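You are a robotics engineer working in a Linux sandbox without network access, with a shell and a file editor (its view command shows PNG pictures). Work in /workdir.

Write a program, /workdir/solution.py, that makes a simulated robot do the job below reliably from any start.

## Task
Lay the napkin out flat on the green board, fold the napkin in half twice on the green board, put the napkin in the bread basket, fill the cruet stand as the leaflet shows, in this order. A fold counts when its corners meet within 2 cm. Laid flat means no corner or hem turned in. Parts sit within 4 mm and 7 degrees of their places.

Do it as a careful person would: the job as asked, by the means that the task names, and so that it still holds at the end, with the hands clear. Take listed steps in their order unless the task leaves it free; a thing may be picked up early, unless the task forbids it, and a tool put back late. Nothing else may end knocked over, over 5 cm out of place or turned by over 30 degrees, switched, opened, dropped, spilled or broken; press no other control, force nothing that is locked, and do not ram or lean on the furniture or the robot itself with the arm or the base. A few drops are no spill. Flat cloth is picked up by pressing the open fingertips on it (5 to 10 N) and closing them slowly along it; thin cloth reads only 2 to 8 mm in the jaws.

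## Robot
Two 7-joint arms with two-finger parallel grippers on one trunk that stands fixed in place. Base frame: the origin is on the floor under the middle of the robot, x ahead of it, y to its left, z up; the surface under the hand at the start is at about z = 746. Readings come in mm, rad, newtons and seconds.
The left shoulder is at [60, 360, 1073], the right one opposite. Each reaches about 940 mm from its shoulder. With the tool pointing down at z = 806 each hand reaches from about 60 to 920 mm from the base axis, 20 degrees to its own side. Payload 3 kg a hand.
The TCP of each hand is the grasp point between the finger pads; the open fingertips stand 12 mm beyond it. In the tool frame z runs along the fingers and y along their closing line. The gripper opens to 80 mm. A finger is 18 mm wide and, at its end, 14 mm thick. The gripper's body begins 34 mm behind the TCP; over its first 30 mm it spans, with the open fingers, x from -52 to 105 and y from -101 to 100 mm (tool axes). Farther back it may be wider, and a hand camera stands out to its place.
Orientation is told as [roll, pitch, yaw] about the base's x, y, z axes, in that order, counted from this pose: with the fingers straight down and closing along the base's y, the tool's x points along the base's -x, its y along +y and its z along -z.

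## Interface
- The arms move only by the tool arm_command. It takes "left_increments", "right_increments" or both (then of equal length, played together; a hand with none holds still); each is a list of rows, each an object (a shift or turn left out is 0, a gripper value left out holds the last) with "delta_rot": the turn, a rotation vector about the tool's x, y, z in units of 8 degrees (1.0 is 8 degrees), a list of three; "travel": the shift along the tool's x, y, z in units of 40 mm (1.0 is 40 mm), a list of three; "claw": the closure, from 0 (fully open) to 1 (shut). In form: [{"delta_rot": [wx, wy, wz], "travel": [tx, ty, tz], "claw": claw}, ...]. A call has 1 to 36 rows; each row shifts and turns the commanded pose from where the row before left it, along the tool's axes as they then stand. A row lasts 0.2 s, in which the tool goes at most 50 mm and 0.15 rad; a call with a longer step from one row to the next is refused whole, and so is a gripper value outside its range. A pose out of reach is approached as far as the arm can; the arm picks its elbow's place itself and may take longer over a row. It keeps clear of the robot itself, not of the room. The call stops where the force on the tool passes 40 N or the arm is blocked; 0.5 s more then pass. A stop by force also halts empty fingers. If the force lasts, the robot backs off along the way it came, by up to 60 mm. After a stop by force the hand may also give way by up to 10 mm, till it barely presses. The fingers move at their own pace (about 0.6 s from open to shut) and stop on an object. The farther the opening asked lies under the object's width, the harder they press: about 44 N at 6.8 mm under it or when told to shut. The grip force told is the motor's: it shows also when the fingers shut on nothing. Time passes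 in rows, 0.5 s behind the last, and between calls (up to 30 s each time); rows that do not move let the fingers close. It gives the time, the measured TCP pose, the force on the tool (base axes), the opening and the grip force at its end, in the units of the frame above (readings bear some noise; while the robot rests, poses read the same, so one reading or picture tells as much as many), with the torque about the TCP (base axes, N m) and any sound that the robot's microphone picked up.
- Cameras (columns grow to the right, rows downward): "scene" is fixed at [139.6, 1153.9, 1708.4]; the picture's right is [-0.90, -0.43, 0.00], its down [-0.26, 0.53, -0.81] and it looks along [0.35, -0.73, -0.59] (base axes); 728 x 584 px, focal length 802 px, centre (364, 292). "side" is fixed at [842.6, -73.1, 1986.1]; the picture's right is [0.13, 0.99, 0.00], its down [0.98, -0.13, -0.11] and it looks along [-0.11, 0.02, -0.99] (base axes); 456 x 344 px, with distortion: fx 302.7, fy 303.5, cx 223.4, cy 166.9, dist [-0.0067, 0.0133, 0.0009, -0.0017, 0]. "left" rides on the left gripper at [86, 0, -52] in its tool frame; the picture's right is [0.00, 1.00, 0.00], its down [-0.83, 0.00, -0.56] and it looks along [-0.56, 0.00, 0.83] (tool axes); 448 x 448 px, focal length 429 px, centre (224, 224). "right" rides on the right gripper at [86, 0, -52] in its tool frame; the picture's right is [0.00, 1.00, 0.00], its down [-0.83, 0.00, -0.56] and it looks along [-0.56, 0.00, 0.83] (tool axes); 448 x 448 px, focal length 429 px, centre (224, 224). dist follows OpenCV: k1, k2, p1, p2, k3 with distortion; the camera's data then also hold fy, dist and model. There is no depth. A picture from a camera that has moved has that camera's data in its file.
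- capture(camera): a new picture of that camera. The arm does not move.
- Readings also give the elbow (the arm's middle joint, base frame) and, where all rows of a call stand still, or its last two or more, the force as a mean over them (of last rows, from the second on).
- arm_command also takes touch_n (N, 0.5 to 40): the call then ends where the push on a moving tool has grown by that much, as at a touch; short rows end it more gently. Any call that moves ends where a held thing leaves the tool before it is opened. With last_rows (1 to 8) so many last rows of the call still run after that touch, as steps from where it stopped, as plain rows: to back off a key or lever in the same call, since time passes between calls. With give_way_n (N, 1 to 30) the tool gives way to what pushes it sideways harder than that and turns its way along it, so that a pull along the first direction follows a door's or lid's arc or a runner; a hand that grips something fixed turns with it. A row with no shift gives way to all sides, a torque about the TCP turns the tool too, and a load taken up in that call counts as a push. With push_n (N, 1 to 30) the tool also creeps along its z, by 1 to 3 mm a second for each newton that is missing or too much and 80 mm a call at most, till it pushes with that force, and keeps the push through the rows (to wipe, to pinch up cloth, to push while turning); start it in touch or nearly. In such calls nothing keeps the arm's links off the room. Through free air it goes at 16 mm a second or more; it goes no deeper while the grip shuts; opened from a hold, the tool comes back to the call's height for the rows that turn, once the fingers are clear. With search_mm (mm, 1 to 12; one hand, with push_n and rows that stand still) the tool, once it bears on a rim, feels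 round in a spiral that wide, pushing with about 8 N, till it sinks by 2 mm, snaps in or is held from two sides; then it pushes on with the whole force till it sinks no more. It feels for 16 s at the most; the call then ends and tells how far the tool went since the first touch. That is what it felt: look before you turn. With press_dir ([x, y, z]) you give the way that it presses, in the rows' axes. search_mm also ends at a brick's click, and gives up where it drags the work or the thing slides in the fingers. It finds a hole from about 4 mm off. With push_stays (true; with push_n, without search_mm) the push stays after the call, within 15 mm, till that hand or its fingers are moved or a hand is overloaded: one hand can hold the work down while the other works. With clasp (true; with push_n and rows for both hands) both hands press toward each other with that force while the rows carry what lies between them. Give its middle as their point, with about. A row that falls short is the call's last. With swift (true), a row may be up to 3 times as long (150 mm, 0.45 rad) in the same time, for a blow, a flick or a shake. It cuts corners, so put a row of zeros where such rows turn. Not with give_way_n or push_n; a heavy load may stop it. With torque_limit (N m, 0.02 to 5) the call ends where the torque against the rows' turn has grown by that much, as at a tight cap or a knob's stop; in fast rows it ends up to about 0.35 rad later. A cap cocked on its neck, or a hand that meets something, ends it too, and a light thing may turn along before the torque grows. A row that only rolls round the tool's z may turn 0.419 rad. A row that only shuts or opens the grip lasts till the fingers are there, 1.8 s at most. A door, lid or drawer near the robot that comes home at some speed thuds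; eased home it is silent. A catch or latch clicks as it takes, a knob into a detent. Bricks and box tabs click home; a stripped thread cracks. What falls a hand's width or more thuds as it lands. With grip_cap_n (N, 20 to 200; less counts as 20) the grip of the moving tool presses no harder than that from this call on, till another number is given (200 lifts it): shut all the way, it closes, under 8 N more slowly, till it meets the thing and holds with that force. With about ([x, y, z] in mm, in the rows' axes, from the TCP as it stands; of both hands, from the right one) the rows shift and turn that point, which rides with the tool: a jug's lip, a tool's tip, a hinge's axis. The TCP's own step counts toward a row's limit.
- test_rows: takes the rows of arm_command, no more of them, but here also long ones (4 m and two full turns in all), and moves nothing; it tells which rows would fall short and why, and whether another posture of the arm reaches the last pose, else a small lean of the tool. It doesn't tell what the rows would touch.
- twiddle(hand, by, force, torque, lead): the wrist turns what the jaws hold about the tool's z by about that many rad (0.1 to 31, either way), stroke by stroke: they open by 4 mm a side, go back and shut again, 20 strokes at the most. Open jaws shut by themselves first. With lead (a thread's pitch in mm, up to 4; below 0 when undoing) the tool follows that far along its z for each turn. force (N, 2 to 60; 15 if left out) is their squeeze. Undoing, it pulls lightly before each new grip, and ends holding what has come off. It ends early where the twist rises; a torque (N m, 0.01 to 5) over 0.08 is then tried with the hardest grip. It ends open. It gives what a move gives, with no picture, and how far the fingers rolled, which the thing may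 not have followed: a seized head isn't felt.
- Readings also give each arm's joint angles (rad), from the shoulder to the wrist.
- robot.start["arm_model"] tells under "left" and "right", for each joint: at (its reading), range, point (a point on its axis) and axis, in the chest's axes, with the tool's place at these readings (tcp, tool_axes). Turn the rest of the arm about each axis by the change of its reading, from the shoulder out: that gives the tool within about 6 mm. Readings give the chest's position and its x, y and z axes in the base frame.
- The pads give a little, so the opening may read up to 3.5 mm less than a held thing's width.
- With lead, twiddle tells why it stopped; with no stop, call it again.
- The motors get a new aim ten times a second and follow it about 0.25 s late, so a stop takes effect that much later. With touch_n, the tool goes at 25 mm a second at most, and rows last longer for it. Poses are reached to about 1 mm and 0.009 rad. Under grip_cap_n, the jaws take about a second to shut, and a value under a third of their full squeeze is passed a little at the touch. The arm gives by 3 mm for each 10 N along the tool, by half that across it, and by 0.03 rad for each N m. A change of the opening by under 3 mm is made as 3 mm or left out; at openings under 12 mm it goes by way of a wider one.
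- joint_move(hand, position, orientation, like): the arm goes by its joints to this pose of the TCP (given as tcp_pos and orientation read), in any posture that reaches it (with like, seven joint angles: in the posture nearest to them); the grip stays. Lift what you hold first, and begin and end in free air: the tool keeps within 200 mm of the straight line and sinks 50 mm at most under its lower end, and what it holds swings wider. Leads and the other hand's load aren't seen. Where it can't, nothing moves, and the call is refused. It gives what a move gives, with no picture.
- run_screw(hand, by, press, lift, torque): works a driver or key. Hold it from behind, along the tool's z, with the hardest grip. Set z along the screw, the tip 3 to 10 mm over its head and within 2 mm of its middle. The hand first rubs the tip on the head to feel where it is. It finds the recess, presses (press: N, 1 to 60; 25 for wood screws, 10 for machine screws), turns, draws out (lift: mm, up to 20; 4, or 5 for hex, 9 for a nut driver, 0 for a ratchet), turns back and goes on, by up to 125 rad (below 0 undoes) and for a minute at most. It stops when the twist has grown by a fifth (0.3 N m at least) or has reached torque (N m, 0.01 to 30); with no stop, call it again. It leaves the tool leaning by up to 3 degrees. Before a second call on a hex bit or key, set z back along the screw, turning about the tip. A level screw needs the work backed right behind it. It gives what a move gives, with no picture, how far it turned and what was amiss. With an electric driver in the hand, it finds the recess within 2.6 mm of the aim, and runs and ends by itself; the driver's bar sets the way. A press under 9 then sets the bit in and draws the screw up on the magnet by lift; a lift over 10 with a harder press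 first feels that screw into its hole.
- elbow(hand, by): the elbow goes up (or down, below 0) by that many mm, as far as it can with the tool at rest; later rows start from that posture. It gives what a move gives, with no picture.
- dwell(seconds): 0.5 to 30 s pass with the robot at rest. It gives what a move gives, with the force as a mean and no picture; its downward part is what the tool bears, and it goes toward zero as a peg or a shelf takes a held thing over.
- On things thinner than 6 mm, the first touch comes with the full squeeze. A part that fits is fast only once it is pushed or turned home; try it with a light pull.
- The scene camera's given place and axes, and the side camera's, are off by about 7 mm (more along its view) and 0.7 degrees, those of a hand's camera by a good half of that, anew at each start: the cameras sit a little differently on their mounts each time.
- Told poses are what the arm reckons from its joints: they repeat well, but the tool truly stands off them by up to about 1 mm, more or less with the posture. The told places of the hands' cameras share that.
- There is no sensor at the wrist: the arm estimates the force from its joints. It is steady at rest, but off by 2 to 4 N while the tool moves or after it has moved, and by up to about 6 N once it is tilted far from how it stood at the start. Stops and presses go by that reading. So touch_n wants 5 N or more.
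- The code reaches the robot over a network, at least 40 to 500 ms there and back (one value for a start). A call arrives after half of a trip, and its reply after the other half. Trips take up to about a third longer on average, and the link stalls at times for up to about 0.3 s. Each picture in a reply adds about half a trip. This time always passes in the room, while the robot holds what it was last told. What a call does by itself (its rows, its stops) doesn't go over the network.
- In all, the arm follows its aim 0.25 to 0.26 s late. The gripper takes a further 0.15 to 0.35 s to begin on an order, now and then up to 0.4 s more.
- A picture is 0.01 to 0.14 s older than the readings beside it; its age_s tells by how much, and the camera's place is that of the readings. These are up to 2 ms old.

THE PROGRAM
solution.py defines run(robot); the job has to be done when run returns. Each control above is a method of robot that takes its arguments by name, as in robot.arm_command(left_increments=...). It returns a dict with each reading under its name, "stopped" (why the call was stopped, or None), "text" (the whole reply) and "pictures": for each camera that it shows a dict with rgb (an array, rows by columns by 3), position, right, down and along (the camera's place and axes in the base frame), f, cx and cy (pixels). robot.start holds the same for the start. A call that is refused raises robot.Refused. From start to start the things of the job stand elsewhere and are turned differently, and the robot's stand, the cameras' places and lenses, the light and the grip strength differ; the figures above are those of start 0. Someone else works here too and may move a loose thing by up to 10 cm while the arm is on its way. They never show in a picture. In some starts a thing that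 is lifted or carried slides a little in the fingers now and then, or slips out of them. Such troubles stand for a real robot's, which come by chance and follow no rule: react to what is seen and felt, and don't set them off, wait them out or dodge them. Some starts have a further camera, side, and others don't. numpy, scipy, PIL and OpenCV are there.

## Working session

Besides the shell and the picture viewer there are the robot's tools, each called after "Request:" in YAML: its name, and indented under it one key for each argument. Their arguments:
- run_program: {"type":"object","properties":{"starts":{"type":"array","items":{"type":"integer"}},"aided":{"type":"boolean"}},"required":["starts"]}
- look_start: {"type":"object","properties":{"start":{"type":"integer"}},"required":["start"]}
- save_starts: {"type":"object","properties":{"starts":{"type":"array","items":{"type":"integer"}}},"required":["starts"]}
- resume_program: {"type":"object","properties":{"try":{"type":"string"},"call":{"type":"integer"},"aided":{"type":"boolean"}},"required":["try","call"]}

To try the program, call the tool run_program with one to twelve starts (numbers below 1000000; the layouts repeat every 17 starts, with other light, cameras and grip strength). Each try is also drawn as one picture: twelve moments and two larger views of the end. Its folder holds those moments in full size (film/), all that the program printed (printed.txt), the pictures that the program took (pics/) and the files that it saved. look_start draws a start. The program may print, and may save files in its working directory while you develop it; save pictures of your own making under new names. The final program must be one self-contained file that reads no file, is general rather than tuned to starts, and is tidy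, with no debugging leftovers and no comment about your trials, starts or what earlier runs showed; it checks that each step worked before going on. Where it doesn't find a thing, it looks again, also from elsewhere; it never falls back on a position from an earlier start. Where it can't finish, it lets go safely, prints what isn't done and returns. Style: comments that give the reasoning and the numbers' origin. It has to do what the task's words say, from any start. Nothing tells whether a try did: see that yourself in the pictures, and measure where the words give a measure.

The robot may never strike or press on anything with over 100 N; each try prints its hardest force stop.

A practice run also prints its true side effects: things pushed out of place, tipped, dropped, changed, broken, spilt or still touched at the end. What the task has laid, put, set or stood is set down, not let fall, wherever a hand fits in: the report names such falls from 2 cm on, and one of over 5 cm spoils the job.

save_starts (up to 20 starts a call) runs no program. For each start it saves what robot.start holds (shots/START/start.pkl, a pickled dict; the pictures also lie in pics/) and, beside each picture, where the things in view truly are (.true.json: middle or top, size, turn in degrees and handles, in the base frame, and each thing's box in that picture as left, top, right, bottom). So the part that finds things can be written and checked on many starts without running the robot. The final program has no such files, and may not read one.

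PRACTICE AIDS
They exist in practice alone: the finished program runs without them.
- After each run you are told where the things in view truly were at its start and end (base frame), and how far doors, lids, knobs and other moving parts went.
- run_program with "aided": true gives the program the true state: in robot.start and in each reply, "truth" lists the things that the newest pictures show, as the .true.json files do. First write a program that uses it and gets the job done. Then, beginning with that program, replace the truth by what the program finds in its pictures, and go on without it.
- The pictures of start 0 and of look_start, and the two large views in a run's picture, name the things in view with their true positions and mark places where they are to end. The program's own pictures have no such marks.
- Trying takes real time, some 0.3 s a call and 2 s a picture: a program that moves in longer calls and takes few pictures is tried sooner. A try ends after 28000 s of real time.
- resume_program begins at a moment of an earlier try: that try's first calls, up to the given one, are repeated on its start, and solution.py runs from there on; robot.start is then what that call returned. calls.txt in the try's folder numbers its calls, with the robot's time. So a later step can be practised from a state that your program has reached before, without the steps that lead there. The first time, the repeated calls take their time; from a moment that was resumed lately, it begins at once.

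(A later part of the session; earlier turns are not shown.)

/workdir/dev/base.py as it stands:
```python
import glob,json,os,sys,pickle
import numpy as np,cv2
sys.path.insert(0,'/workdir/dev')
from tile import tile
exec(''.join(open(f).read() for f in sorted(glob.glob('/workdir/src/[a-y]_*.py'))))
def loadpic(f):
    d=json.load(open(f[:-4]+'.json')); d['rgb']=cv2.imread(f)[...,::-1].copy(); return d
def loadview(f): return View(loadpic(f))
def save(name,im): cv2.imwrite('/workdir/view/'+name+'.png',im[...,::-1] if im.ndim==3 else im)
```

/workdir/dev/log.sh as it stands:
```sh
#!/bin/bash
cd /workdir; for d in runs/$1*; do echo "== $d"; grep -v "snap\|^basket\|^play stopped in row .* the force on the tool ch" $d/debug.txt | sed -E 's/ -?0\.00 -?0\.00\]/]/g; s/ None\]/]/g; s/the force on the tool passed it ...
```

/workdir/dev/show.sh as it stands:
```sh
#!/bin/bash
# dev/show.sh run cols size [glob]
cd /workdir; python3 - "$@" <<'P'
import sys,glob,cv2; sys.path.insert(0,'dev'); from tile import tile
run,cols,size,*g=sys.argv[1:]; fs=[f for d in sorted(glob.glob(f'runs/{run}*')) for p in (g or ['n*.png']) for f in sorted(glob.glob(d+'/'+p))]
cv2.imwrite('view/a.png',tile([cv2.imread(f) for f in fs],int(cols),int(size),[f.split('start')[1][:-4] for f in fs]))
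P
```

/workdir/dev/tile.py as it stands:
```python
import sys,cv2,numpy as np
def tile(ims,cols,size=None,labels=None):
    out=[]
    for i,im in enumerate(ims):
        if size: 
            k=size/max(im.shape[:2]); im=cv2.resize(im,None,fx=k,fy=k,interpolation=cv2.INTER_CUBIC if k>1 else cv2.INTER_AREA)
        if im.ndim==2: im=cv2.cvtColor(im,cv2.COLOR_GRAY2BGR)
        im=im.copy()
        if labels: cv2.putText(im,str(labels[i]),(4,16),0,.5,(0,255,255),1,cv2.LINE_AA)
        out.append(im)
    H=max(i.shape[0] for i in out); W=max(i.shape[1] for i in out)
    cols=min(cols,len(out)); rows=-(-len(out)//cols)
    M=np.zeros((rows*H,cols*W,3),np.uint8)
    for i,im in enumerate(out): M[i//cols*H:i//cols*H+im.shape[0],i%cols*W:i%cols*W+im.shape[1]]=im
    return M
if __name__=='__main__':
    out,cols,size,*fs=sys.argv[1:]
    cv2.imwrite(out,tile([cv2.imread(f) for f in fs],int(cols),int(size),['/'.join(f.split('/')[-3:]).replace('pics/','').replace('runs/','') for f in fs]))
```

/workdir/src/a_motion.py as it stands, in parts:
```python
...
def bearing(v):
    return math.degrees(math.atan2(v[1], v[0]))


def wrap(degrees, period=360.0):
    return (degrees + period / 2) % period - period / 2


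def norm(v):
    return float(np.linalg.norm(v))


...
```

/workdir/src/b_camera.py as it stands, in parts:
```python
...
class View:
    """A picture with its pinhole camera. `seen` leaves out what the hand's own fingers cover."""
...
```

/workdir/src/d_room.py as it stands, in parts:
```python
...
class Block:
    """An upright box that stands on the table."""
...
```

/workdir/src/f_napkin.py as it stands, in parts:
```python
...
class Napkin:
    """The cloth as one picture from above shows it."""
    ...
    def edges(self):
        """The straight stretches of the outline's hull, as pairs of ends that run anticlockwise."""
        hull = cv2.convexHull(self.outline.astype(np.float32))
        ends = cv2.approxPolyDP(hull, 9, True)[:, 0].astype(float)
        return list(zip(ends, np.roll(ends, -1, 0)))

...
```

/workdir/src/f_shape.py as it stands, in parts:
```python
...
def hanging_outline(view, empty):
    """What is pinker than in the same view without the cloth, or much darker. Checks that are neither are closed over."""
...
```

Request:
run_program:
  starts: [55,60,61,59]
  aided: true

```text
start 55: the program ran to its end; ended at 348 s after 147 calls; force stops 0; side effects: none; picture: runs/096_start55/film.png
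truly, at the start (base frame, mm): napkin middle [497.0, -403.0, 755.0], its own corners [[542.0, -359.0, 741.0], [592.0, -427.0, 747.0], [527.0, -515.0, 741.0], [419.0, -317.0, 741.0]], 31% lying open; green board top [545.0, -60.0, 746.0], turned 90.0 degrees; bread basket top [844.0, -408.0, 745.0], turned -91.0 degrees; cruet stand middle [630.0, 273.0, 796.0], turned -90.0 degrees; oil cruet middle [438.0, 336.0, 810.0], turned 83.0 degrees; chilli oil bottle middle [513.0, 284.0, 789.0], turned -121.0 degrees; vinegar cruet middle [620.0, 450.0, 810.0], turned -85.0 degrees; salt shaker middle [517.0, 190.0, 773.0], turned -171.0 degrees; toothpick holder middle [549.0, 451.0, 771.0], turned -160.0 degrees; pepper shaker middle [424.0, 243.0, 773.0], turned 43.0 degrees; cruet stand leaflet middle [865.0, 140.0, 873.0], turned -87.0 degrees
truly, at the end (base frame, mm): napkin middle [523.0, -97.0, 747.0], its own corners [[689.0, 70.0, 747.0], [352.0, 67.0, 747.0], [358.0, -263.0, 747.0], [691.0, -255.0, 747.0]], 98% lying open; green board top [545.0, -60.0, 746.0], turned 90.0 degrees; bread basket top [844.0, -409.0, 745.0], turned -91.0 degrees; cruet stand middle [630.0, 273.0, 796.0], turned -90.0 degrees; oil cruet middle [438.0, 336.0, 810.0], turned 83.0 degrees; chilli oil bottle middle [513.0, 284.0, 789.0], turned -121.0 degrees; vinegar cruet middle [620.0, 450.0, 810.0], turned -85.0 degrees; salt shaker middle [517.0, 190.0, 773.0], turned -171.0 degrees; pepper shaker middle [424.0, 243.0, 773.0], turned 43.0 degrees

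start 60: the program ran to its end; ended at 468 s after 204 calls; force stops 1, the hardest at 42 N; side effects: none; picture: runs/096_start60/film.png
truly, at the start (base frame, mm): napkin middle [486.0, -296.0, 758.0], its own corners [[546.0, -254.0, 741.0], [580.0, -345.0, 742.0], [464.0, -397.0, 741.0], [376.0, -181.0, 741.0]], 32% lying open; green board top [545.0, 40.0, 746.0], turned 90.0 degrees; bread basket top [761.0, -322.0, 745.0], turned -93.0 degrees; cruet stand middle [610.0, 370.0, 796.0], turned 86.0 degrees; oil cruet middle [571.0, 596.0, 810.0], turned 175.0 degrees; chilli oil bottle middle [484.0, 508.0, 789.0], turned -106.0 degrees; vinegar cruet middle [476.0, 271.0, 810.0], turned 38.0 degrees; salt shaker middle [479.0, 349.0, 773.0], turned -103.0 degrees; toothpick holder middle [569.0, 509.0, 771.0], turned -124.0 degrees; pepper shaker middle [406.0, 369.0, 773.0], turned 33.0 degrees; bread basket middle [761.0, -322.0, 760.0], turned -93.0 degrees; cruet stand leaflet middle [884.0, 258.0, 873.0], turned -91.0 degrees
truly, at the end (base frame, mm): napkin middle [531.0, 7.0, 747.0], its own corners [[698.0, 177.0, 747.0], [363.0, 166.0, 748.0], [366.0, -165.0, 747.0], [697.0, -152.0, 747.0]], 98% lying open; green board top [545.0, 40.0, 746.0], turned 90.0 degrees; bread basket top [761.0, -322.0, 745.0], turned -93.0 degrees; cruet stand middle [610.0, 370.0, 796.0], turned 86.0 degrees; oil cruet middle [571.0, 596.0, 810.0], turned 175.0 degrees; chilli oil bottle middle [484.0, 508.0, 789.0], turned -106.0 degrees; vinegar cruet middle [476.0, 271.0, 810.0], turned 38.0 degrees; salt shaker middle [479.0, 349.0, 773.0], turned -103.0 degrees; toothpick holder middle [569.0, 509.0, 771.0], turned -124.0 degrees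; pepper shaker middle [406.0, 369.0, 773.0], turned 33.0 degrees

start 61: the program ran to its end; ended at 544 s after 265 calls; force stops 0; side effects: none; picture: runs/096_start61/film.png
truly, at the start (base frame, mm): napkin middle [404.0, -350.0, 756.0], its own corners [[445.0, -323.0, 741.0], [507.0, -377.0, 742.0], [435.0, -461.0, 741.0], [297.0, -278.0, 741.0]], 28% lying open; green board top [495.0, -10.0, 746.0], turned 90.0 degrees; bread basket top [742.0, -357.0, 745.0], turned -70.0 degrees; cruet stand middle [601.0, 306.0, 796.0], turned 109.0 degrees; oil cruet middle [494.0, 487.0, 810.0], turned 157.0 degrees; chilli oil bottle middle [312.0, 235.0, 789.0], turned -155.0 degrees; vinegar cruet middle [318.0, 295.0, 810.0], turned -21.0 degrees; salt shaker middle [368.0, 222.0, 773.0], turned 136.0 degrees; toothpick holder middle [398.0, 298.0, 771.0], turned -5.0 degrees; pepper shaker middle [375.0, 361.0, 773.0], turned -111.0 degrees; bread basket middle [742.0, -357.0, 760.0], turned -70.0 degrees; cruet stand leaflet middle [807.0, 253.0, 873.0], turned -87.0 degrees
truly, at the end (base frame, mm): napkin middle [394.0, -8.0, 748.0], its own corners [[311.0, 39.0, 748.0], [556.0, 136.0, 747.0], [565.0, -153.0, 747.0], [231.0, -168.0, 742.0]], 80% lying open; green board top [495.0, -10.0, 746.0], turned 90.0 degrees; bread basket top [742.0, -357.0, 745.0], turned -70.0 degrees; cruet stand middle [601.0, 306.0, 796.0], turned 109.0 degrees; oil cruet middle [494.0, 487.0, 810.0], turned 157.0 degrees; chilli oil bottle middle [312.0, 235.0, 789.0], turned -155.0 degrees; vinegar cruet middle [318.0, 295.0, 810.0], turned -21.0 degrees; salt shaker middle [368.0, 222.0, 773.0], turned 136.0 degrees; toothpick holder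 middle [398.0, 298.0, 771.0], turned -5.0 degrees; pepper shaker middle [375.0, 361.0, 773.0], turned -111.0 degrees

start 59: the program ran to its end; ended at 679 s after 299 calls; force stops 0; side effects: none; picture: runs/096_start59/film.png
truly, at the start (base frame, mm): napkin middle [607.0, -441.0, 756.0], its own corners [[656.0, -416.0, 741.0], [699.0, -469.0, 749.0], [631.0, -557.0, 741.0], [491.0, -367.0, 743.0]], 32% lying open; green board top [695.0, -60.0, 746.0], turned 90.0 degrees; bread basket top [929.0, -409.0, 745.0], turned -94.0 degrees; cruet stand middle [802.0, 292.0, 796.0], turned -20.0 degrees; oil cruet middle [637.0, 192.0, 810.0], turned 117.0 degrees; chilli oil bottle middle [563.0, 221.0, 789.0], turned 70.0 degrees; vinegar cruet middle [582.0, 325.0, 810.0], turned -96.0 degrees; salt shaker middle [635.0, 257.0, 773.0], turned -62.0 degrees; toothpick holder middle [822.0, 442.0, 771.0], turned -64.0 degrees; pepper shaker middle [703.0, 166.0, 773.0], turned -72.0 degrees
truly, at the end (base frame, mm): napkin middle [753.0, -121.0, 752.0], its own corners [[814.0, -182.0, 747.0], [661.0, -187.0, 747.0], [580.0, -19.0, 747.0], [856.0, 17.0, 758.0]], 57% lying open; green board top [695.0, -60.0, 746.0], turned 90.0 degrees; bread basket top [929.0, -409.0, 745.0], turned -94.0 degrees; cruet stand middle [802.0, 292.0, 796.0], turned -20.0 degrees; oil cruet middle [637.0, 192.0, 810.0], turned 117.0 degrees; chilli oil bottle middle [563.0, 221.0, 789.0], turned 70.0 degrees; vinegar cruet middle [582.0, 325.0, 810.0], turned -96.0 degrees; salt shaker middle [635.0, 257.0, 773.0], turned -62.0 degrees; toothpick holder middle [822.0, 442.0, 771.0], turned -64.0 degrees; pepper shaker middle [703.0, 166.0,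 773.0], turned -72.0 degrees
```

```bash
cd /workdir; dev/log.sh 096 170 | grep -v "^   true"; dev/show.sh 096 8 230
```

```text
== runs/096_start55
t 27.7 area 0.29 
hem None None
pinch [476 -418 754 90] 2.50
catch True hang 244 yaw 200 -90 -9 [543 42 986] 61
  width 1.70
catch False hang 409 yaw -140 90 33 [587 -56 1014] 57
  width 2.30
lay 306 -1 -16.4 {left:[712 29.1 774 -140 -13.8 2.89] right:[626 -265 774 90 -19.2 5.6]}
t 173 area 0.61 
hem [267 [453 -85] [518 -277]] []
slide [486 -181] [282 -98] -18.6 [left right]
scoop None [1.70 1.70] [0.00 20.0] [[0.05 -1.57 0.89] [-0.13 -1.51 0.70]]
lay 200 -1 0.00 {left:[669 20.1 774 -90 -20.0 -0.04] right:[669 -180 774 89 -20.0 -0.04]}
t 228 area 0.92 [[334 285 330 331] [[3.1 0.65 1.28 17.2] 6.8]]
hem [281 [344 13.2] [344 -204]] [-1]
slide [344 -95] [282 -98] 0.12 [left right]
scoop None [1.70 13.7] [0.00 20.0] [[-0.18 -1.56 0.91] [-0.82 -1.43 0.68]]
lay 214 -1 0.00 {left:[669 27.2 774 -90 -20.0 -0.04] right:[669 -187 774 89 -20.0 -0.04]}
unwind right [360 -500 1090 0.00] [-0.43 -0.71 -0.00 2.67 -0.00 1.18 -0.43] [0.30 0.70 0.00 -0.11 0.11 -0.11]
t 293 area 0.90 [[342 319 300 310] [[3.4 10.4 15.2 9.4] 5.3]]
hem [297 [356 26.8] [381 -204]] [-1 -1]
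slide [368 -89] [282 -98] -6.1 [left right]
scoop None [2.30 1.70] [0.00 20.0] [[-0.67 -1.42 0.87] [0.06 -1.60 0.72]]
lay 229 -1 0.00 {left:[669 35 774 -90 -20.0 -0.04] right:[669 -194 774 89 -20.0 -0.04]}
t 347 area 1.00 [[335 333 333 328] [[1.95 0.41 4.5 3.5] 2.35]]
FLAT 347
== runs/096_start59
t 28.8 area 0.30 
hem None None
pinch [558 -462 754 90] 3.7
catch True hang 278 yaw -30 -70 3 [515 24.5 1014] 69
  width 2.40
catch False hang 417 yaw -200 90 3 [530 -60 1006] 60
  width 2.00
lay 313 -1 -19.9 {left:[873 23.6 774 -200 56 -24.1] right:[766 -271 774 90 -18.8 6.9]}
play no clear way [{left:[530 149 1109 -200] right:[423 -145 1109 90]} {left:[544 144 1084 -200] right:[437 -151 1084 90]} {left:[596 125 1047 -200] right:[489 -169 1047 
t 202 area 0.33 
hem None []
pinch [601 -155 760 90] 2.40
catch True hang 226 yaw 0.00 -90 6 [557 50 1022] 56
  width 2.40
catch False hang 425 yaw 0.00 90 -9 [573 -17.9 926] 76
  width 2.40
lay 388 -1 -25 {left:[902 14.7 774 0.00 57 -22.2] right:[737 -337 774 90 -18.1 8.5]}
play no clear way [{left:[571 170 1109 0.00] right:[407 -182 1109 90]} {left:[585 163 1084 0.00] right:[420 -188 1084 90]} {left:[635 140 1047 0.00] right:[470 -211 1047 
t 363 area 0.36 
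hem None []
pinch [589 -145 760 90] 3.1
catch True hang 245 yaw 60 -90 3 [584 66 986] 29.3
  width 1.40
catch False hang 425 yaw -110 90 0 [547 -58 1002] 80
  width 2.40
lay 316 -1 -21.2 {left:[877 22.3 774 -110 56 -23.7] right:[762 -272 774 90 -18.6 7.3]}
play no clear way [{left:[537 155 1109 -110] right:[422 -140 1109 90]} {left:[551 150 1084 -110] right:[436 -145 1084 90]} {left:[602 130 1047 -110] right:[487 -165 1047 
t 518 area 0.47 
hem None []
pinch [610 -197 760 90] 2.70
catch True hang 264 yaw -40 -70 -3 [605 27.5 1018] 70
  width 2.00
catch False hang 405 yaw -180 90 0 [552 -58 1090] 68
  width 3.1
lay 230 -1 -0.00 {left:[820 33 774 -180 10.3 -13.0] right:[819 -197 774 90 -2.40 3.8]}
GIVEUP Late()
== runs/096_start60
t 26.4 area 0.31 
hem None None
pinch [488 -309 754 90] 3.2
catch True hang 200 yaw 120 -90 0 [555 66 1002] 79
  width 2.20
catch False hang 425 yaw -180 90 3 [554 6.2 922] 8.0
  width 1.80
lay 391 -1 -25 {left:[751 116 774 -180 -12.5 6.4] right:[586 -239 774 90 -18.1 8.4]}
  !! 75 row 26 (left hand): FORCE 42 N  [] sw [3 14]
play stopped in row 26 (left hand): the force on the tool passed  set() {left:[752 116 790 -179 -7.2 5.0] right:[584 -236 777 90 -17.8 8.3]}
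t 180 area 0.34 
hem None []
pinch [536 -18.8 760 90] 0.00
play None {'right'} {right:[537 -18.4 806 91 0.52 -0.57]}
t 204 area 0.34 
hem None []
pinch [512 -7.3 760 90] 0.00
play None {'right'} {right:[514 -7.4 805 90 -0.86 0.17]}
t 231 area 0.34 
hem None []
pinch [483 -10.7 760 90] 0.00
play None {'right'} {right:[484 -10.9 806 89 0.23 0.28]}
t 259 area 0.35 
hem None []
pinch [461 1.50 760 90] 3.0
catch True hang 183 yaw 90 -90 3 [518 83 1030] 48
  width 1.80
catch False hang 421 yaw -20.0 90 6 [571 -60 1058] 70
  width 2.20
lay 262 -1 -0.00 {left:[668 134 774 -20.0 -20.0 -0.03] right:[668 -128 774 90 -20.0 -0.03]}
t 403 area 0.78 
hem [324 [420 77] [449 -183]] []
slide [435 -53] [281 1.54] -6.3 [left right]
scoop None [1.80 1.80] [6.3 5.4] [[0.23 -1.81 0.93] [-0.41 -1.86 1.08]]
lay 259 1 0.00 {left:[375 134 774 -90 20.0 0.03] right:[375 -125 774 90 20.0 0.03]}
unwind right [412 4.5 1205 180 34 -0.05] [1.07 -0.38 -0.12 2.25 -0.64 0.98 -1.90] [-0.10 0.50 -0.30 0.09 -0.11 0.16]
t 467 area 0.99 [[332 331 334 331] [[2.40 1.20 3.3 1.05] 1.20]]
FLAT 467
== runs/096_start61
t 27.1 area 0.27 
hem None None
pinch [399 -352 754 90] 2.50
catch True hang 218 yaw 60 -90 6 [559 43 1002] 51
  width 1.80
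catch True hang 353 yaw -100 90 3 [506 -34 994] 68
  width 2.20
catch True hang 325 yaw -40 -90 9 [600 24.2 1022] 41
  width 2.30
catch True hang 393 yaw 0.00 90 0 [590 49 954] 48
  width 1.80
catch False hang 417 yaw 110 -90 15 [543 74 1062] 73
  width 2.20
lay 261 -1 0.00 {left:[621 85 774 -90 -20.0 0.05] right:[621 -177 774 110 -20.0 0.05]}
t 338 area 0.74 
hem None []
pinch [562 -109 760 90] 1.90
catch True hang 310 yaw -20.0 -90 0 [615 -34 1002] 47
  width 1.80
unwind right [360 -500 1090 0.00] [-0.43 -0.71 -0.00 2.67 -0.00 1.18 -0.44] [0.30 0.50 -0.20 0.23 0.17 -0.23]
catch False hang 413 yaw 10.0 90 -12 [572 -31 1050] 88
  width 1.80
lay 266 -1 -0.00 {left:[621 85 774 10.0 -20.0 0.05] right:[621 -181 774 90 -20.0 0.05]}
t 500 area 0.78 
hem [246 [390 53] [344 -125]] []
slide [367 -36] [232 -46] 14.4 [left right]
  !! 256  [left (row 3: joint 6 at its end (1 is at the shoulder); short by ] sw [0 4]
scoop the left hand fell short by 36 mm [79 79] [-15.7 7.7] [[-0.02 0.21 -0.68] [0.30 -1.63 0.82]]
  !! 257  [left (row 4: joint 6 at its end (1 is at the shoulder); short by ] sw [-15 4]
unwind left [360 500 1090 0.00] [-0.44 -0.71 0.00 2.67 -0.00 1.19 -0.44] [-0.50 -0.30 0.30 -0.29 -0.17 0.00]
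GIVEUP Late()
```

View /workdir/view/a.png

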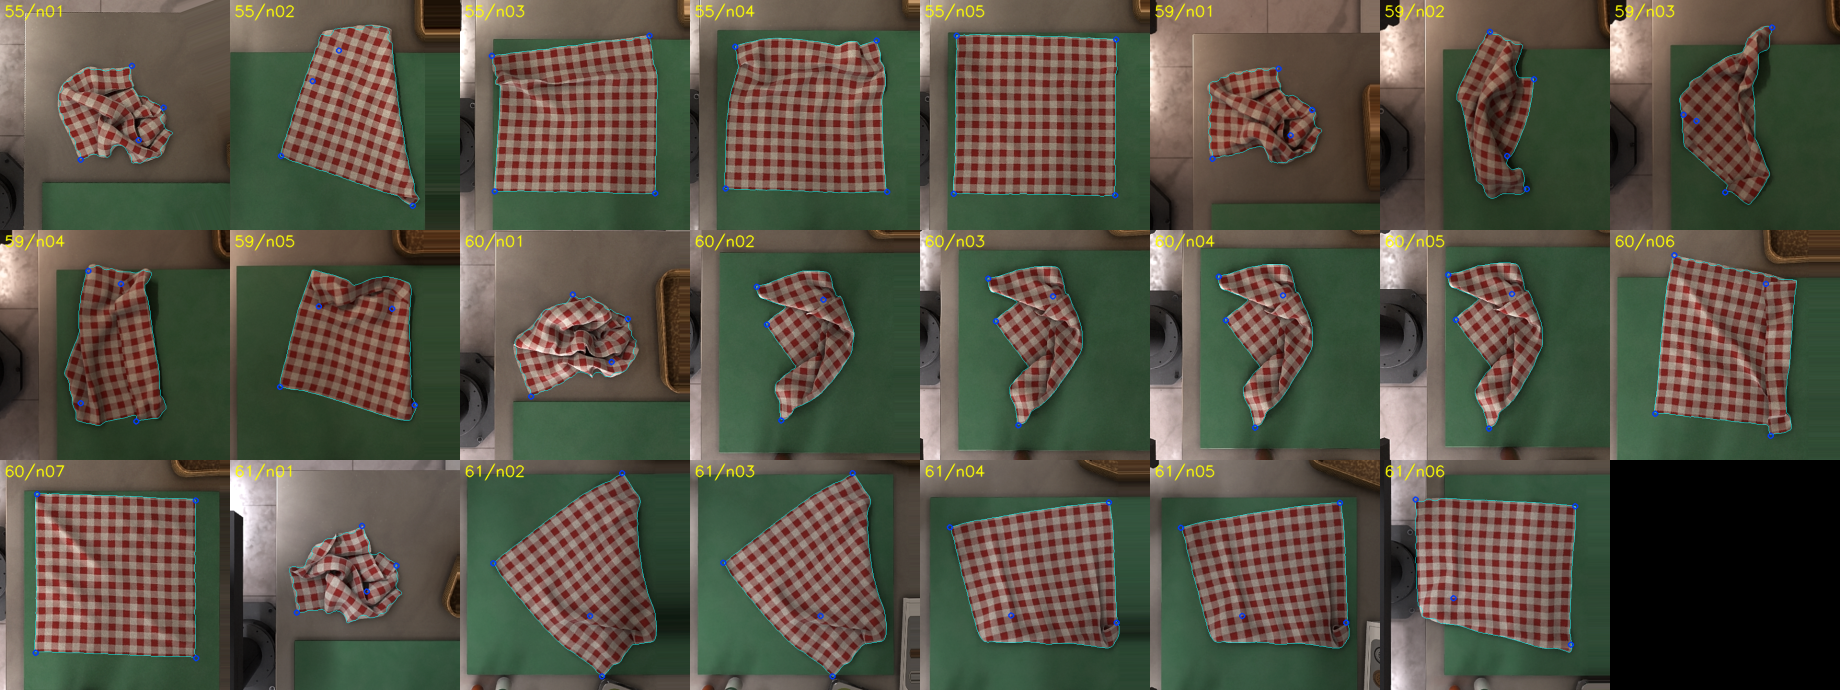

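```bash
cd /workdir; nproc; for d in runs/093* runs/096*; do f=$(ls -tr $d/pics/*.png | sed -n 5p); l=$(ls -tr $d/pics/*.png | tail -1); echo $d $(date -r $f +%T) $(date -r $l +%T) $(date -r $d/debug.txt +%T) $(date -r $d/n01.png +%T) $(date -r $d/film.png +%T) $(ls $d/pics/*.png | wc -l) $(tail -1 $d/calls.txt | cut -c1-60); done; head -3 runs/096_start61/calls.txt | cut -c1-200; grep -v snap runs/096_start61/debug.txt | head -24 | cut -c1-160
```

```text
2
runs/093_start51 00:00:00 00:00:00 23:54:30 23:17:01 00:00:00 45 362 961.4 s arm_command
runs/093_start54 00:00:00 00:00:00 00:12:51 23:16:36 00:00:00 41 324 977.1 s arm_command
runs/093_start55 00:00:00 00:00:00 00:05:47 23:16:30 00:00:00 40 315 976.0 s elbow
runs/093_start59 00:00:00 00:00:00 00:03:40 23:17:09 00:00:00 38 301 962.5 s arm_command
runs/093_start60 00:00:00 00:00:00 00:00:23 23:16:24 00:00:00 49 342 968.1 s arm_command
runs/093_start61 00:00:00 00:00:00 00:03:28 23:16:37 00:00:00 47 336 966.1 s arm_command
runs/093_start64 00:00:00 00:00:00 00:08:14 23:16:26 00:00:00 39 307 966.9 s arm_command
runs/093_start67 00:00:00 00:00:00 00:00:49 23:16:16 00:00:00 40 314 953.7 s arm_command
runs/096_start55 00:00:00 00:00:00 01:25:23 01:09:59 00:00:00 27 147 347.5 s capture
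runs/096_start59 00:00:00 00:00:00 01:43:25 01:10:02 00:00:00 75 299 678.8 s capture
runs/096_start60 00:00:00 00:00:00 01:32:45 01:10:00 00:00:00 45 204 467.5 s capture
runs/096_start61 00:00:00 00:00:00 01:36:49 01:10:03 00:00:00 68 265 543.8 s capture
1 4.7 s arm_command
2 9.4 s arm_command
3 9.7 s capture
t 27.1 area 0.27 
hem None None
pinch [399 -352 754 90 0.00 0.00] 2.50
   true 0 18 [[524 90 1209] [516 19.0 1103] [577 27.0 1114] [519 -26.0 1158]]
   true 150 21 [[521 90 1082] [513 17.0 976] [576 27.0 987] [518 -26.0 1031]]
   true 122 24 [[569 93 1083] [525 33 976] [584 11.0 987] [510 -8.0 1031]]
   true 94 27 [[608 74 1083] [542 41 977] [581 -5.0 986] [510 12.0 1031]]
   true 66 30 [[636 37 1082] [563 38 976] [573 -20.0 985] [520 29.0 1031]]
   true 38 33 [[644 -4.0 1082] [578 30 976] [560 -27.0 985] [536 39 1031]]
   true 10.0 36 [[630 -47 1081] [589 13.0 976] [544 -27.0 985] [556 40 1031]]
   true 60 39 [[638 29.0 1080] [565 38 976] [566 -21.0 984] [524 32 1030]]
catch True hang 218 yaw 60 -90 6 [559 43 1002] 51
  width 1.80
   true 0 47 [[648 1.00 1108] [568 11.0 1338] [547 -25.0 1022] [528 71 1031]]
   true -150 50 [[640 -7.0 1103] [568 11.0 1338] [551 -36 1023] [523 53 1025]]
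   true -122 53 [[638 34 1104] [561 18.0 1338] [564 -34 1023] [501 43 1026]]
   true -94 56 [[622 61 1103] [551 21.0 1338] [581 -26.0 1023] [492 16.0 1025]]
   true -66 59 [[582 89 1102] [542 19.0 1338] [591 -8.0 1023] [494 -13.0 1023]]
   true -38 62 [[534 93 1102] [535 12.0 1338] [592 13.0 1022] [508 -37 1020]]
   true -10.0 65 [[489 72 1104] [531 3.0 1338] [581 31 1022] [533 -52 1019]]
   true -100 68 [[615 66 1103] [553 19.0 1338] [582 -26.0 1022] [496 12.0 1018]]
catch True hang 353 yaw -100 90 3 [506 -34 994] 68
  width 2.20
   true 0 76 [[601 41 1052] [476 5.0 971] [571 -14.0 1110] [522 8.0 1280]]
```

```bash
cd /workdir; cat > dev/t11.py <<'EOF'
exec(open('/workdir/dev/base.py').read())
ims=[];lab=[]
run,first,n=sys.argv[1],int(sys.argv[2]),int(sys.argv[3]); BG={}
for f in sorted(glob.glob(f'/workdir/runs/{run}/pics/*t.png')):
    v=View(loadpic(f),opening=80); h=f[-9:-4]
    if v.frame[2,2]<0.1: continue
    if h not in BG: BG[h]=v; continue
    im=v.rgb.copy(); c=cv2.findContours(hanging_outline(v,BG[h]).astype(np.uint8),0,1)[0]; im=np.clip(im*1.3,0,255).astype(np.uint8); cv2.drawContours(im,c,-1,(0,255,255),1); ims.append(im[::-1,::-1,::-1][30:,40:-40].copy()); lab.append(f.split('/')[-1][:-4])
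cv2.imwrite('/workdir/view/a.png',tile(ims[first*8:(first+n)*8],8,240,lab[first*8:]))
EOF
python3 dev/t11.py 096_start61 0 5
```

```text
(no output)
```

View /workdir/view/a.png

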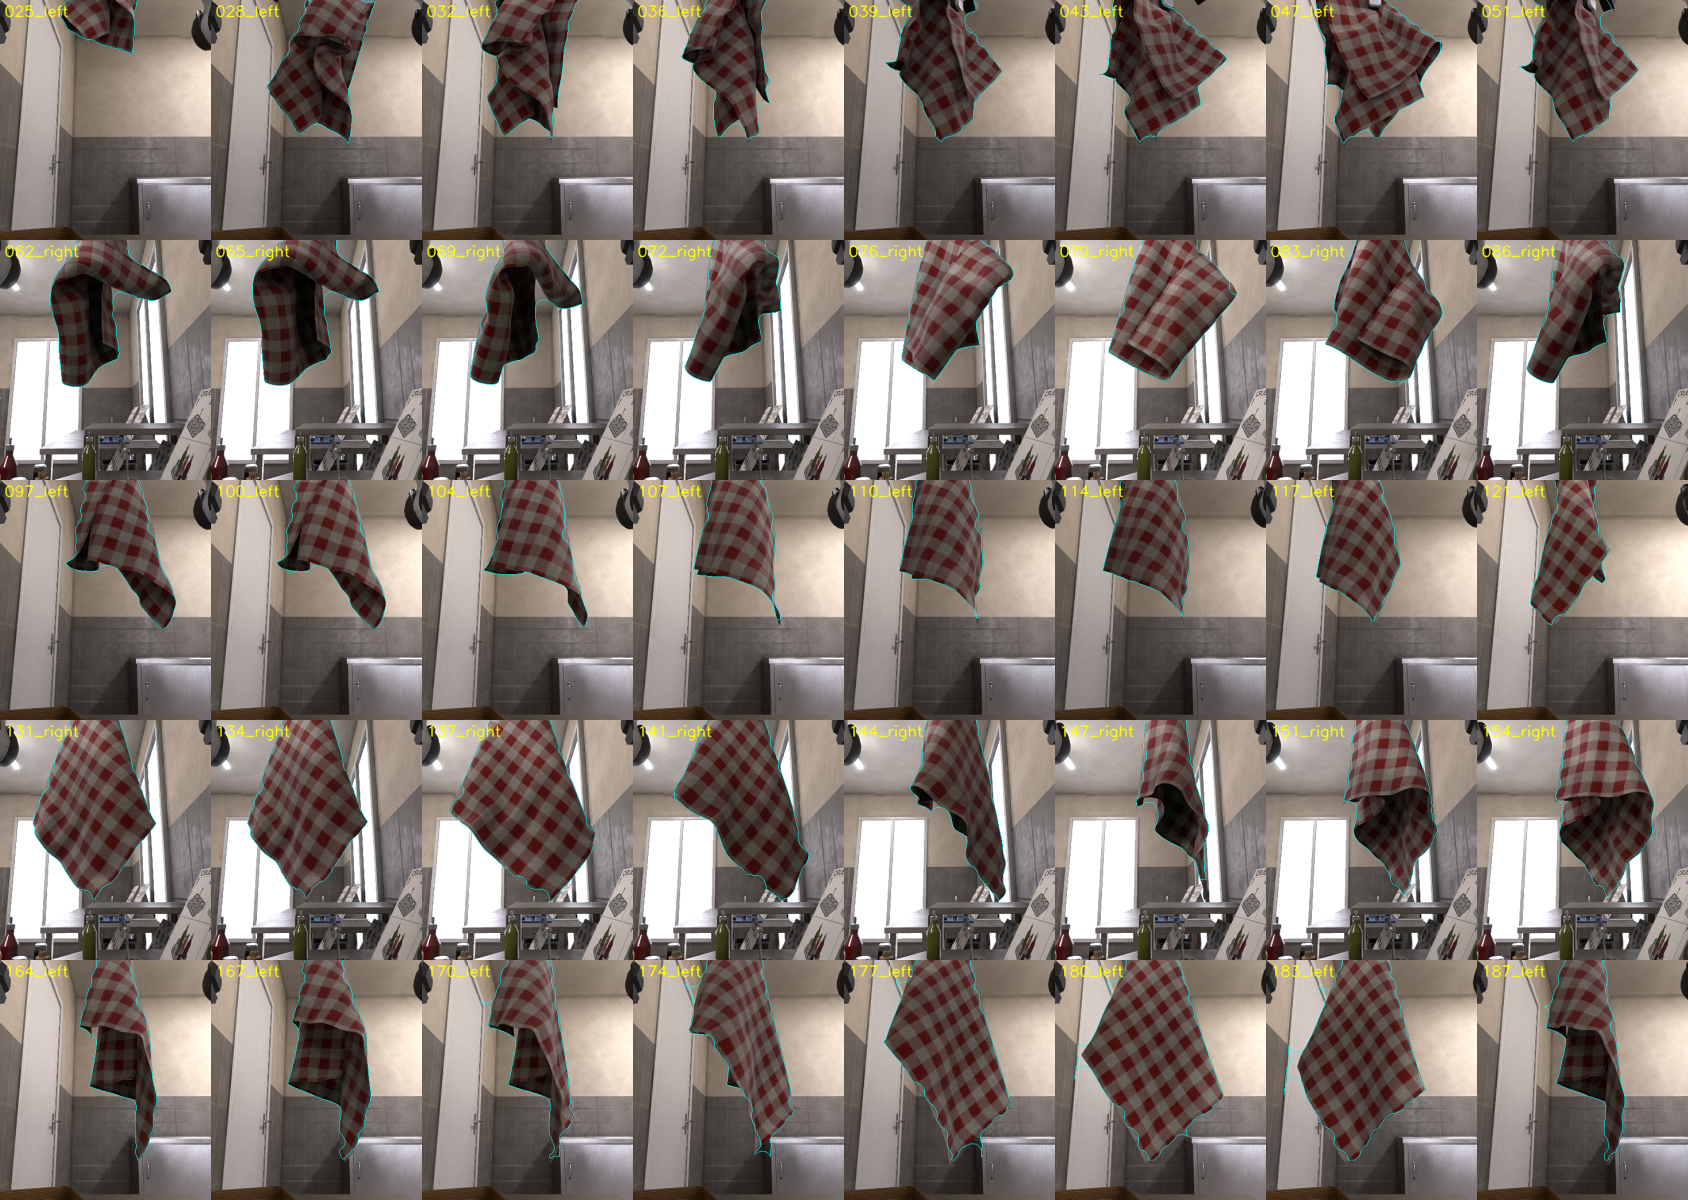

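```bash
cd /workdir; cat src/j_cruet.py; python3 - <<'EOF'
exec(open('/workdir/dev/base.py').read())
fs=[f for f in sorted(glob.glob('runs/096_start61/pics/*right.png')) if loadview(f).frame[2,2]<-0.9]
for f in fs[2:5]:
    N=Napkin(View(loadpic(f),opening=80),Block((496,-10),0,(205,210),746)); print(f,[(l.round().tolist(),round(norm(l-r)),round(wrap(90-bearing(l-r)))) for l,r in N.edges()])
EOF
```

```text
# ----------------------------------------------------------------------------- filling the cruet stand

HOVER_Z = TABLE_Z + 180     # open fingertips clear the bottles' spouts by over 20 mm
JAW_ROOM = 9.0              # on each side of a part, coming down; half of it going up from the stand
# A hole leaves under 1 mm of play and the aim is good to 1.5 mm or so: places to try, nearest first.
HOLE_SEARCH = [np.zeros(2)] + [heading(a) * r for r, n in ((1.7, 60), (3.3, 30)) for a in range(0, 360, n)]


def best_grip(planner, poses, opening, obstacles):
    """Of some poses for the left hand, the cost and the one with most room that can also go straight up."""
    spare = np.minimum(reach_left("left", poses), reach_left("left", raised(poses, 60)))
    poses, spare = poses[spare > 8], spare[spare > 8]
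    if len(poses):
        near = [o for o in obstacles if o.distance(poses[0, :3]) < 330]
        gap = np.min([planner.clearance(raised(poses, dz), opening, near) for dz in (0, 14, 32)], 0)
        cost = 160 / np.maximum(gap, 0.1) + 300 / spare + np.linalg.norm(poses[:, 4:], axis=1) / 4 + np.abs(poses[:, 3] + 45) / 60
        if gap[np.argmin(cost)] > 2.5:
            return cost.min(), poses[np.argmin(cost)]
    return math.inf, None


def round_about(xy, z, lean):
    """The poses at a point that lean only about the closing line, so that the pads stay upright."""
    return np.array([pose(xy, z, yaw, heading(yaw) * lean) for yaw in range(-200, 130, 6)])


class Cruets:
    """Fills the stand with the left hand, bottles first, as the leaflet's steps go."""

    def __init__(self, worker):
        self.worker = worker
        self.stand = self.leaflet = None
        self.standing = {}      # the places of the parts that stand on the table
        self.lying = {}         # the blocks of those that have fallen over
        self.seated = []

    def solids(self, without=None):
        upright = [(part, xy, self.worker.surface(xy)) for part, xy in self.standing.items() if part is not without]
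        upright += [(part, self.stand.world(part.hole), FLOOR_Z) for part in self.seated]
        handle = Post(self.stand.world((0, 4)), 7, TABLE_Z + 114)
        return ([self.stand, handle, self.leaflet] + [post for part, *place in upright for post in part.posts(*place)] +
                [block for part, block in self.lying.items() if part is not without])

    def above_all(self):
        """The empty hand travels higher than any part, since parts may have been moved."""
        worker, board = self.worker, self.worker.board
        worker.obstacles = [Block(board.centre, board.yaw, (600, 900), TABLE_Z + 150), self.leaflet or Leaflet(board)]

    def room_at(self, points):
        """How far points are from where no loose part can be: the stand, the leaflet, before the table."""
        before = self.worker.board.local(points)[..., 0] + self.worker.board.half[0] + 45
        return np.min([self.stand.distance(points), self.leaflet.distance(points) + 10, before], 0)

    def survey(self):
        """Find stand, leaflet and parts from above; look from more places while something is missing."""
        worker, board = self.worker, self.worker.board
        self.above_all()
        wanted = [part for part in PARTS if part not in self.seated]
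        centre, views, known = board.world((0, 310)), [], self.standing
        for places in ([(-90, 290, -175, 0), (130, 300, -175, 0), (130, 490, -175, 0), (-90, 490, -175, 0)],
                       [(-120, 90, -175, 0), (90, 70, -175, 0), (40, 200, -60, 20), (60, 560, -110, 15), (0, 400, 0, 25)]):
            for *local, yaw, slant in places:
                with contextlib.suppress(GiveUp):
                    views.append(worker.look("left", on_level(board.world(local), TABLE_Z), 480, yaw, slant))
            self.leaflet, score = find_leaflet(views, board), 0
            if self.seated:
                _, score = find_stand([self.stand_view(copy.copy(v)) for v in views], self.stand.centre, 95, [self.stand.yaw], 1, 1.5)
            if score < 0.7:
                self.stand, score = find_stand(views, centre, 440, range(0, 360, 3))
            self.lying = {part: block for part in wanted if (block := self.search_lying(part, views, centre, 1))}
            self.standing = find_parts([part for part in wanted if part not in self.lying], views, centre, 400,
                                       lambda p: np.min([self.room_at(p)] + [b.distance(p) for b in self.lying.values()], 0))
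            debug("survey", score, self.stand.centre, self.stand.yaw, {p.name[:4]: s for p, s in self.standing.items()},
                  {p.name[:4]: (s.centre, s.yaw) for p, s in self.lying.items()})
            if score > 0.7 and len(self.standing) + len(self.lying) == len(wanted):
                break
        if score < 0.55:
            raise GiveUp("the cruet stand is not to be seen")
        shakers = [self.standing.pop(part) for part in (SALT, PEPPER) if part in self.standing]
        for xy in shakers:
            self.standing.setdefault(self.which_shaker(xy, known), xy)
        for part in set(wanted) - set(self.standing) - set(self.lying):
            if block := self.search_lying(part, views, centre, 4):
                self.lying[part] = block

    def search_lying(self, part, views, centre, tries):
        """Go over the likeliest places where the part may lie on its side, and make sure from close above."""
        empty = []
        for _ in range(tries):
            guess, score = find_lying(part, views, centre, 460, 3,
                                      room_at=lambda p: np.min([self.room_at(p)] + [e.distance(p) for e in empty], 0))
            if score < 0.2:
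                break
            with contextlib.suppress(GiveUp):
                view = self.worker.look("left", on_level(guess.centre, TABLE_Z + 20), 320, -170)
                block, score = find_lying(part, [view], guess.centre, 100, 1, self.worker.surface(guess.centre))
                debug("lying?", part.name, score)
                if score > 0.65:
                    return block
            empty.append(Post(guess.centre, 30, TABLE_Z + 100))
        return None

    def which_shaker(self, xy, known):
        """In its own shadow salt looks nearly as dark as pepper, so a shaker is seen from two sides."""
        for part in (SALT, PEPPER):
            if part in known and norm(known[part] - xy) < 10:
                return part
        light = max(side_brightness(SALT, xy, self.worker.look("left", on_level(xy, TABLE_Z + 30), 330, yaw, 25)) for yaw in (-70, 10))
        debug("shaker", light)
        return SALT if light > 0.75 else PEPPER

    def stand_view(self, view):
        """The view without what the seated parts, the stand's handle and a held part cover."""
        for part in self.seated:
            view.hide(part.hull(self.stand.world(part.hole), FLOOR_Z))
        view.hide([np.r_[self.stand.world((0, 4)) + heading(a) * radius, z] for a in range(0, 360, 45)
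                   for z, radius in ((PLATE_Z, 3), (TABLE_Z + 113, 7))])
        if len(self.worker.load):
            view.hide(hand_points(self.worker.at("left"), self.worker.load))
        return view

    def stands_in_hole(self, part):
        """Seen aslant, a cap lies well beside its ring in the picture, so an empty hole is not taken for it."""
        self.above_all()
        hole = self.stand.world(part.hole)
        for yaw in (self.worker.aim["left"][3], -120, 0):
            view = self.worker.look("left", on_level(hole, FLOOR_Z + part.height), 260, yaw, 24)
            xy, edges, _, _ = part_evidence(part, [view], hole, 30, 2, FLOOR_Z, sunk=True)
            spot, score = peak(xy, edges * (np.linalg.norm(xy - hole, axis=-1) < 5))
            debug("  in", part.name, score, spot - hole)
            if score > 0.42:
                return True
        return False

    def plan(self, part):
        """The poses that take the part and that seat it: the same lean for both keeps it upright."""
        solids, xy, (height, radius) = self.solids(part), self.standing[part], part.grip
        options = [(best_grip(self.worker, round_about(xy, self.worker.surface(xy) + height, lean), 2 * (radius + JAW_ROOM), solids),
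                    best_grip(self.worker, round_about(self.stand.world(part.hole), FLOOR_Z + height, lean), 2 * radius + JAW_ROOM, solids))
                   for lean in range(-48, 49, 6)]
        (_, take), (_, seat) = min(options, key=lambda pair: pair[0][0] + pair[1][0])
        if take is None or seat is None:
            raise GiveUp(f"the hand has no room round the {part.name}")
        return take, seat

    def close_on(self, p, radius, fast_to):
        """Come down from the hover with open jaws, feeling for the last stretch, and grip."""
        worker, opening = self.worker, 2 * (radius + JAW_ROOM)
        stopped = (worker.move({"left": [raised(p, HOVER_Z - p[2]), raised(p, fast_to)]}, 20, opening) or
                   worker.move({"left": p}, 4, touch_n=12))
        if not stopped:
            worker.grip(["left"], np.r_[np.linspace(opening, 2 * radius, 4), 0, 0], grip_cap_n=200)
        debug("grip", stopped, worker.width("left"), worker.at("left") - p)
        return not stopped and self.holds(radius)

    def holds(self, radius):
        return -6 < self.worker.width("left") - 2 * radius < 3

    def take(self, part, p):
        """Look once more from just above, then grip the part. False if it is no longer there."""
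        worker = self.worker
        self.above_all()
        if worker.go({"left": raised(p, HOVER_Z - p[2])}, 2 * (part.grip[1] + JAW_ROOM)):
            return False
        xy, edges, colour, _ = part_evidence(part, [worker.picture("left")], p[:2], 30, 2, p[2] - part.grip[0])
        spot, score = peak(xy, edges * (colour > 0.2))
        debug("hover", part.name, score, spot - p[:2])
        if score < 0.42 or norm(spot - p[:2]) > 10:
            return False
        p[:2] = spot
        return self.close_on(p, part.grip[1], part.height - part.grip[0] + 16)

    def carry(self, goal, radius, rise):
        """Lift what is held and bring it to a pose; False if it is lost on the way."""
        worker = self.worker
        stopped = worker.move({"left": raised(worker.aim["left"], rise)}, 15)
        stopped = stopped or not self.holds(radius) or worker.go({"left": goal}, step=30)
        debug("carry", stopped, worker.width("left"), worker.at("left"))
        return not stopped and self.holds(radius)

    def lower(self, p, start):
        """Down until the held part touches; slowly, since a stop comes 0.25 s late. Returns the height left."""
        worker = self.worker
        over = np.r_[p[:2], worker.aim["left"][2], p[3:]]
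        if not worker.move({"left": [over, raised(p, start)]}, 15):
            worker.move({"left": raised(p, -8)}, 2, touch_n=6)
        return worker.at("left")[2] - p[2]

    def seat(self, part, p):
        """Carry the held part over its hole and let it down. False if it was lost or did not go in."""
        worker = self.worker
        # From 125 mm up the camera sees the hole beyond the part's foot.
        if not self.carry(raised(p, 125), part.grip[1], 45):
            return False
        stand, score = find_stand([self.stand_view(worker.picture("left"))], self.stand.centre, 100, [self.stand.yaw], 2, 1.5)
        debug("stand", score, stand.centre - self.stand.centre)
        if score < 0.5 or norm(stand.centre - self.stand.centre) > 6:
            return False
        start = 42
        for offset in HOLE_SEARCH:
            p[:2] = stand.world(part.hole) + offset
            # The upper plate is 19 mm over the floor. A foot that rubs in the hole goes on if the hand yields.
            first = self.lower(p, start)
            if first > 3:
                worker.grip(["left"], [0] * 10, push_n=8, give_way_n=2, press_dir=(-axes(p)[2]).tolist())
            height = worker.at("left")[2] - p[2]
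            debug("down", first, worker.at("left") - p, worker.force("left"))
            if height < 10 or not self.holds(part.grip[1]):
                return self.holds(part.grip[1])
            start = height + 7
            worker.move({"left": raised(worker.aim["left"], start + p[2] - worker.aim["left"][2])}, 10)
        return False

    def let_go(self, radius):
        worker = self.worker
        worker.grip(["left"], [2 * radius + JAW_ROOM] * 4)
        worker.load = np.zeros((0, 3))
        worker.move({"left": raised(worker.aim["left"], max(HOVER_Z - worker.aim["left"][2], 0))}, 20)

    def move_in(self, part):
        """One try with a standing part. If it does not go in, it is set down again where it stood."""
        worker, radius = self.worker, part.grip[1]
        take, seat = self.plan(part)
        done = False
        if self.take(part, take):
            worker.obstacles = self.solids(part)
            worker.load = (part.hull(take[:2], take[2] - part.grip[0]) - take[:3]) @ axes(take)
            done = self.seat(part, seat)
            if not done and self.holds(radius) and self.carry(raised(take, 50), radius, 30):
                self.lower(take, 25)
        self.let_go(radius)
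        return done

    def stand_up(self, part):
        """Set a fallen part on its foot on the free board; if the hand has no room for that, first lay it there.

        Held by the cap with the tool leaning 52 degrees toward the cap's end, a quarter turn stands it up."""
        worker, block, solids = self.worker, self.lying[part], self.solids(part)
        places = [worker.board.world((u, v)) for u in (-60, 40, -140) for v in (40, -60, 110)]
        xy = max(places, key=lambda place: min(min(o.distance(on_level(place, BOARD_Z + 10)) for o in solids), 130))
        z, (height, radius) = max(block.top - part.radius, block.top - 2 * part.radius + 16.5), part.grip
        yaws = wrap(block.yaw) + np.array([-360, 0])
        poses = np.array([pose(block.world((height - 4 - part.height / 2, 0)), z, yaw, heading(yaw) * -52) for yaw in yaws])
        _, take = best_grip(worker, poses, 2 * (radius + JAW_ROOM), solids)
        _, put = best_grip(worker, round_about(xy, BOARD_Z + height - 4, 38), 2 * radius + JAW_ROOM, solids)
        upright = take is not None and put is not None
        if not upright:
            radius, middle = part.radius, block.world((-0.12 * part.height, 0))
            poses = np.array([pose(middle, z, yaw, heading(yaw) * lean) for yaw in np.r_[yaws, yaws + 180] for lean in range(-30, 31, 10)])
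            _, take = best_grip(worker, poses, 2 * (radius + JAW_ROOM), solids)
            if take is None:
                raise GiveUp(f"the hand has no room round the fallen {part.name}")
            turn = wrap(take[3] - 100 - block.yaw + 45) - 45 - take[3]
            put = pose(xy, z + BOARD_Z - worker.surface(middle), take[3] + turn, rotation(turn) @ take[4:])
        debug("stand up", part.name, upright, take, put)
        self.above_all()
        if not worker.go({"left": raised(take, HOVER_Z - take[2])}, 2 * (radius + JAW_ROOM)) and self.close_on(take, radius, 45):
            worker.obstacles = solids
            worker.load = (on_level(np.vstack([block.corners(), block.centre]), block.top - 2 * part.radius) - take[:3]) @ axes(take)
            if self.carry(raised(put, 30), radius, 40):
                debug("put", self.lower(put, 18))
                if upright:
                    del self.lying[part]
                    self.standing[part] = xy
            elif self.holds(radius) and self.carry(raised(take, 40), radius, 5):
                self.lower(take, 20)
        self.let_go(radius)

    def fill(self):
        self.survey()
        for part in PARTS:
            for _ in range(14):
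                if part in self.lying:
                    self.stand_up(part)
                if part not in self.lying and (part not in self.standing or self.move_in(part)) and self.stands_in_hole(part):
                    self.standing.pop(part, None)
                    self.seated.append(part)
                    break
                self.survey()
            else:
                raise GiveUp(f"the {part.name} is not in the cruet stand")
runs/096_start61/pics/204_right.png [([620.0, -216.0], 62, -146), ([655.0, -165.0], 287, -173), ([688.0, 120.0], 144, 126), ([572.0, 205.0], 160, 50), ([450.0, 102.0], 168, 37), ([348.0, -32.0], 228, -53), ([529.0, -170.0], 102, -63)]
runs/096_start61/pics/287_right.png [([669.0, -204.0], 258, -176), ([689.0, 53.0], 43, 165), ([678.0, 95.0], 274, 88), ([404.0, 86.0], 249, 16), ([337.0, -154.0], 336, -81)]
runs/096_start61/pics/289_right.png [([669.0, -205.0], 267, -176), ([687.0, 61.0], 36, 161), ([675.0, 95.0], 272, 88), ([403.0, 85.0], 247, 16), ([336.0, -153.0], 337, -81)]
```

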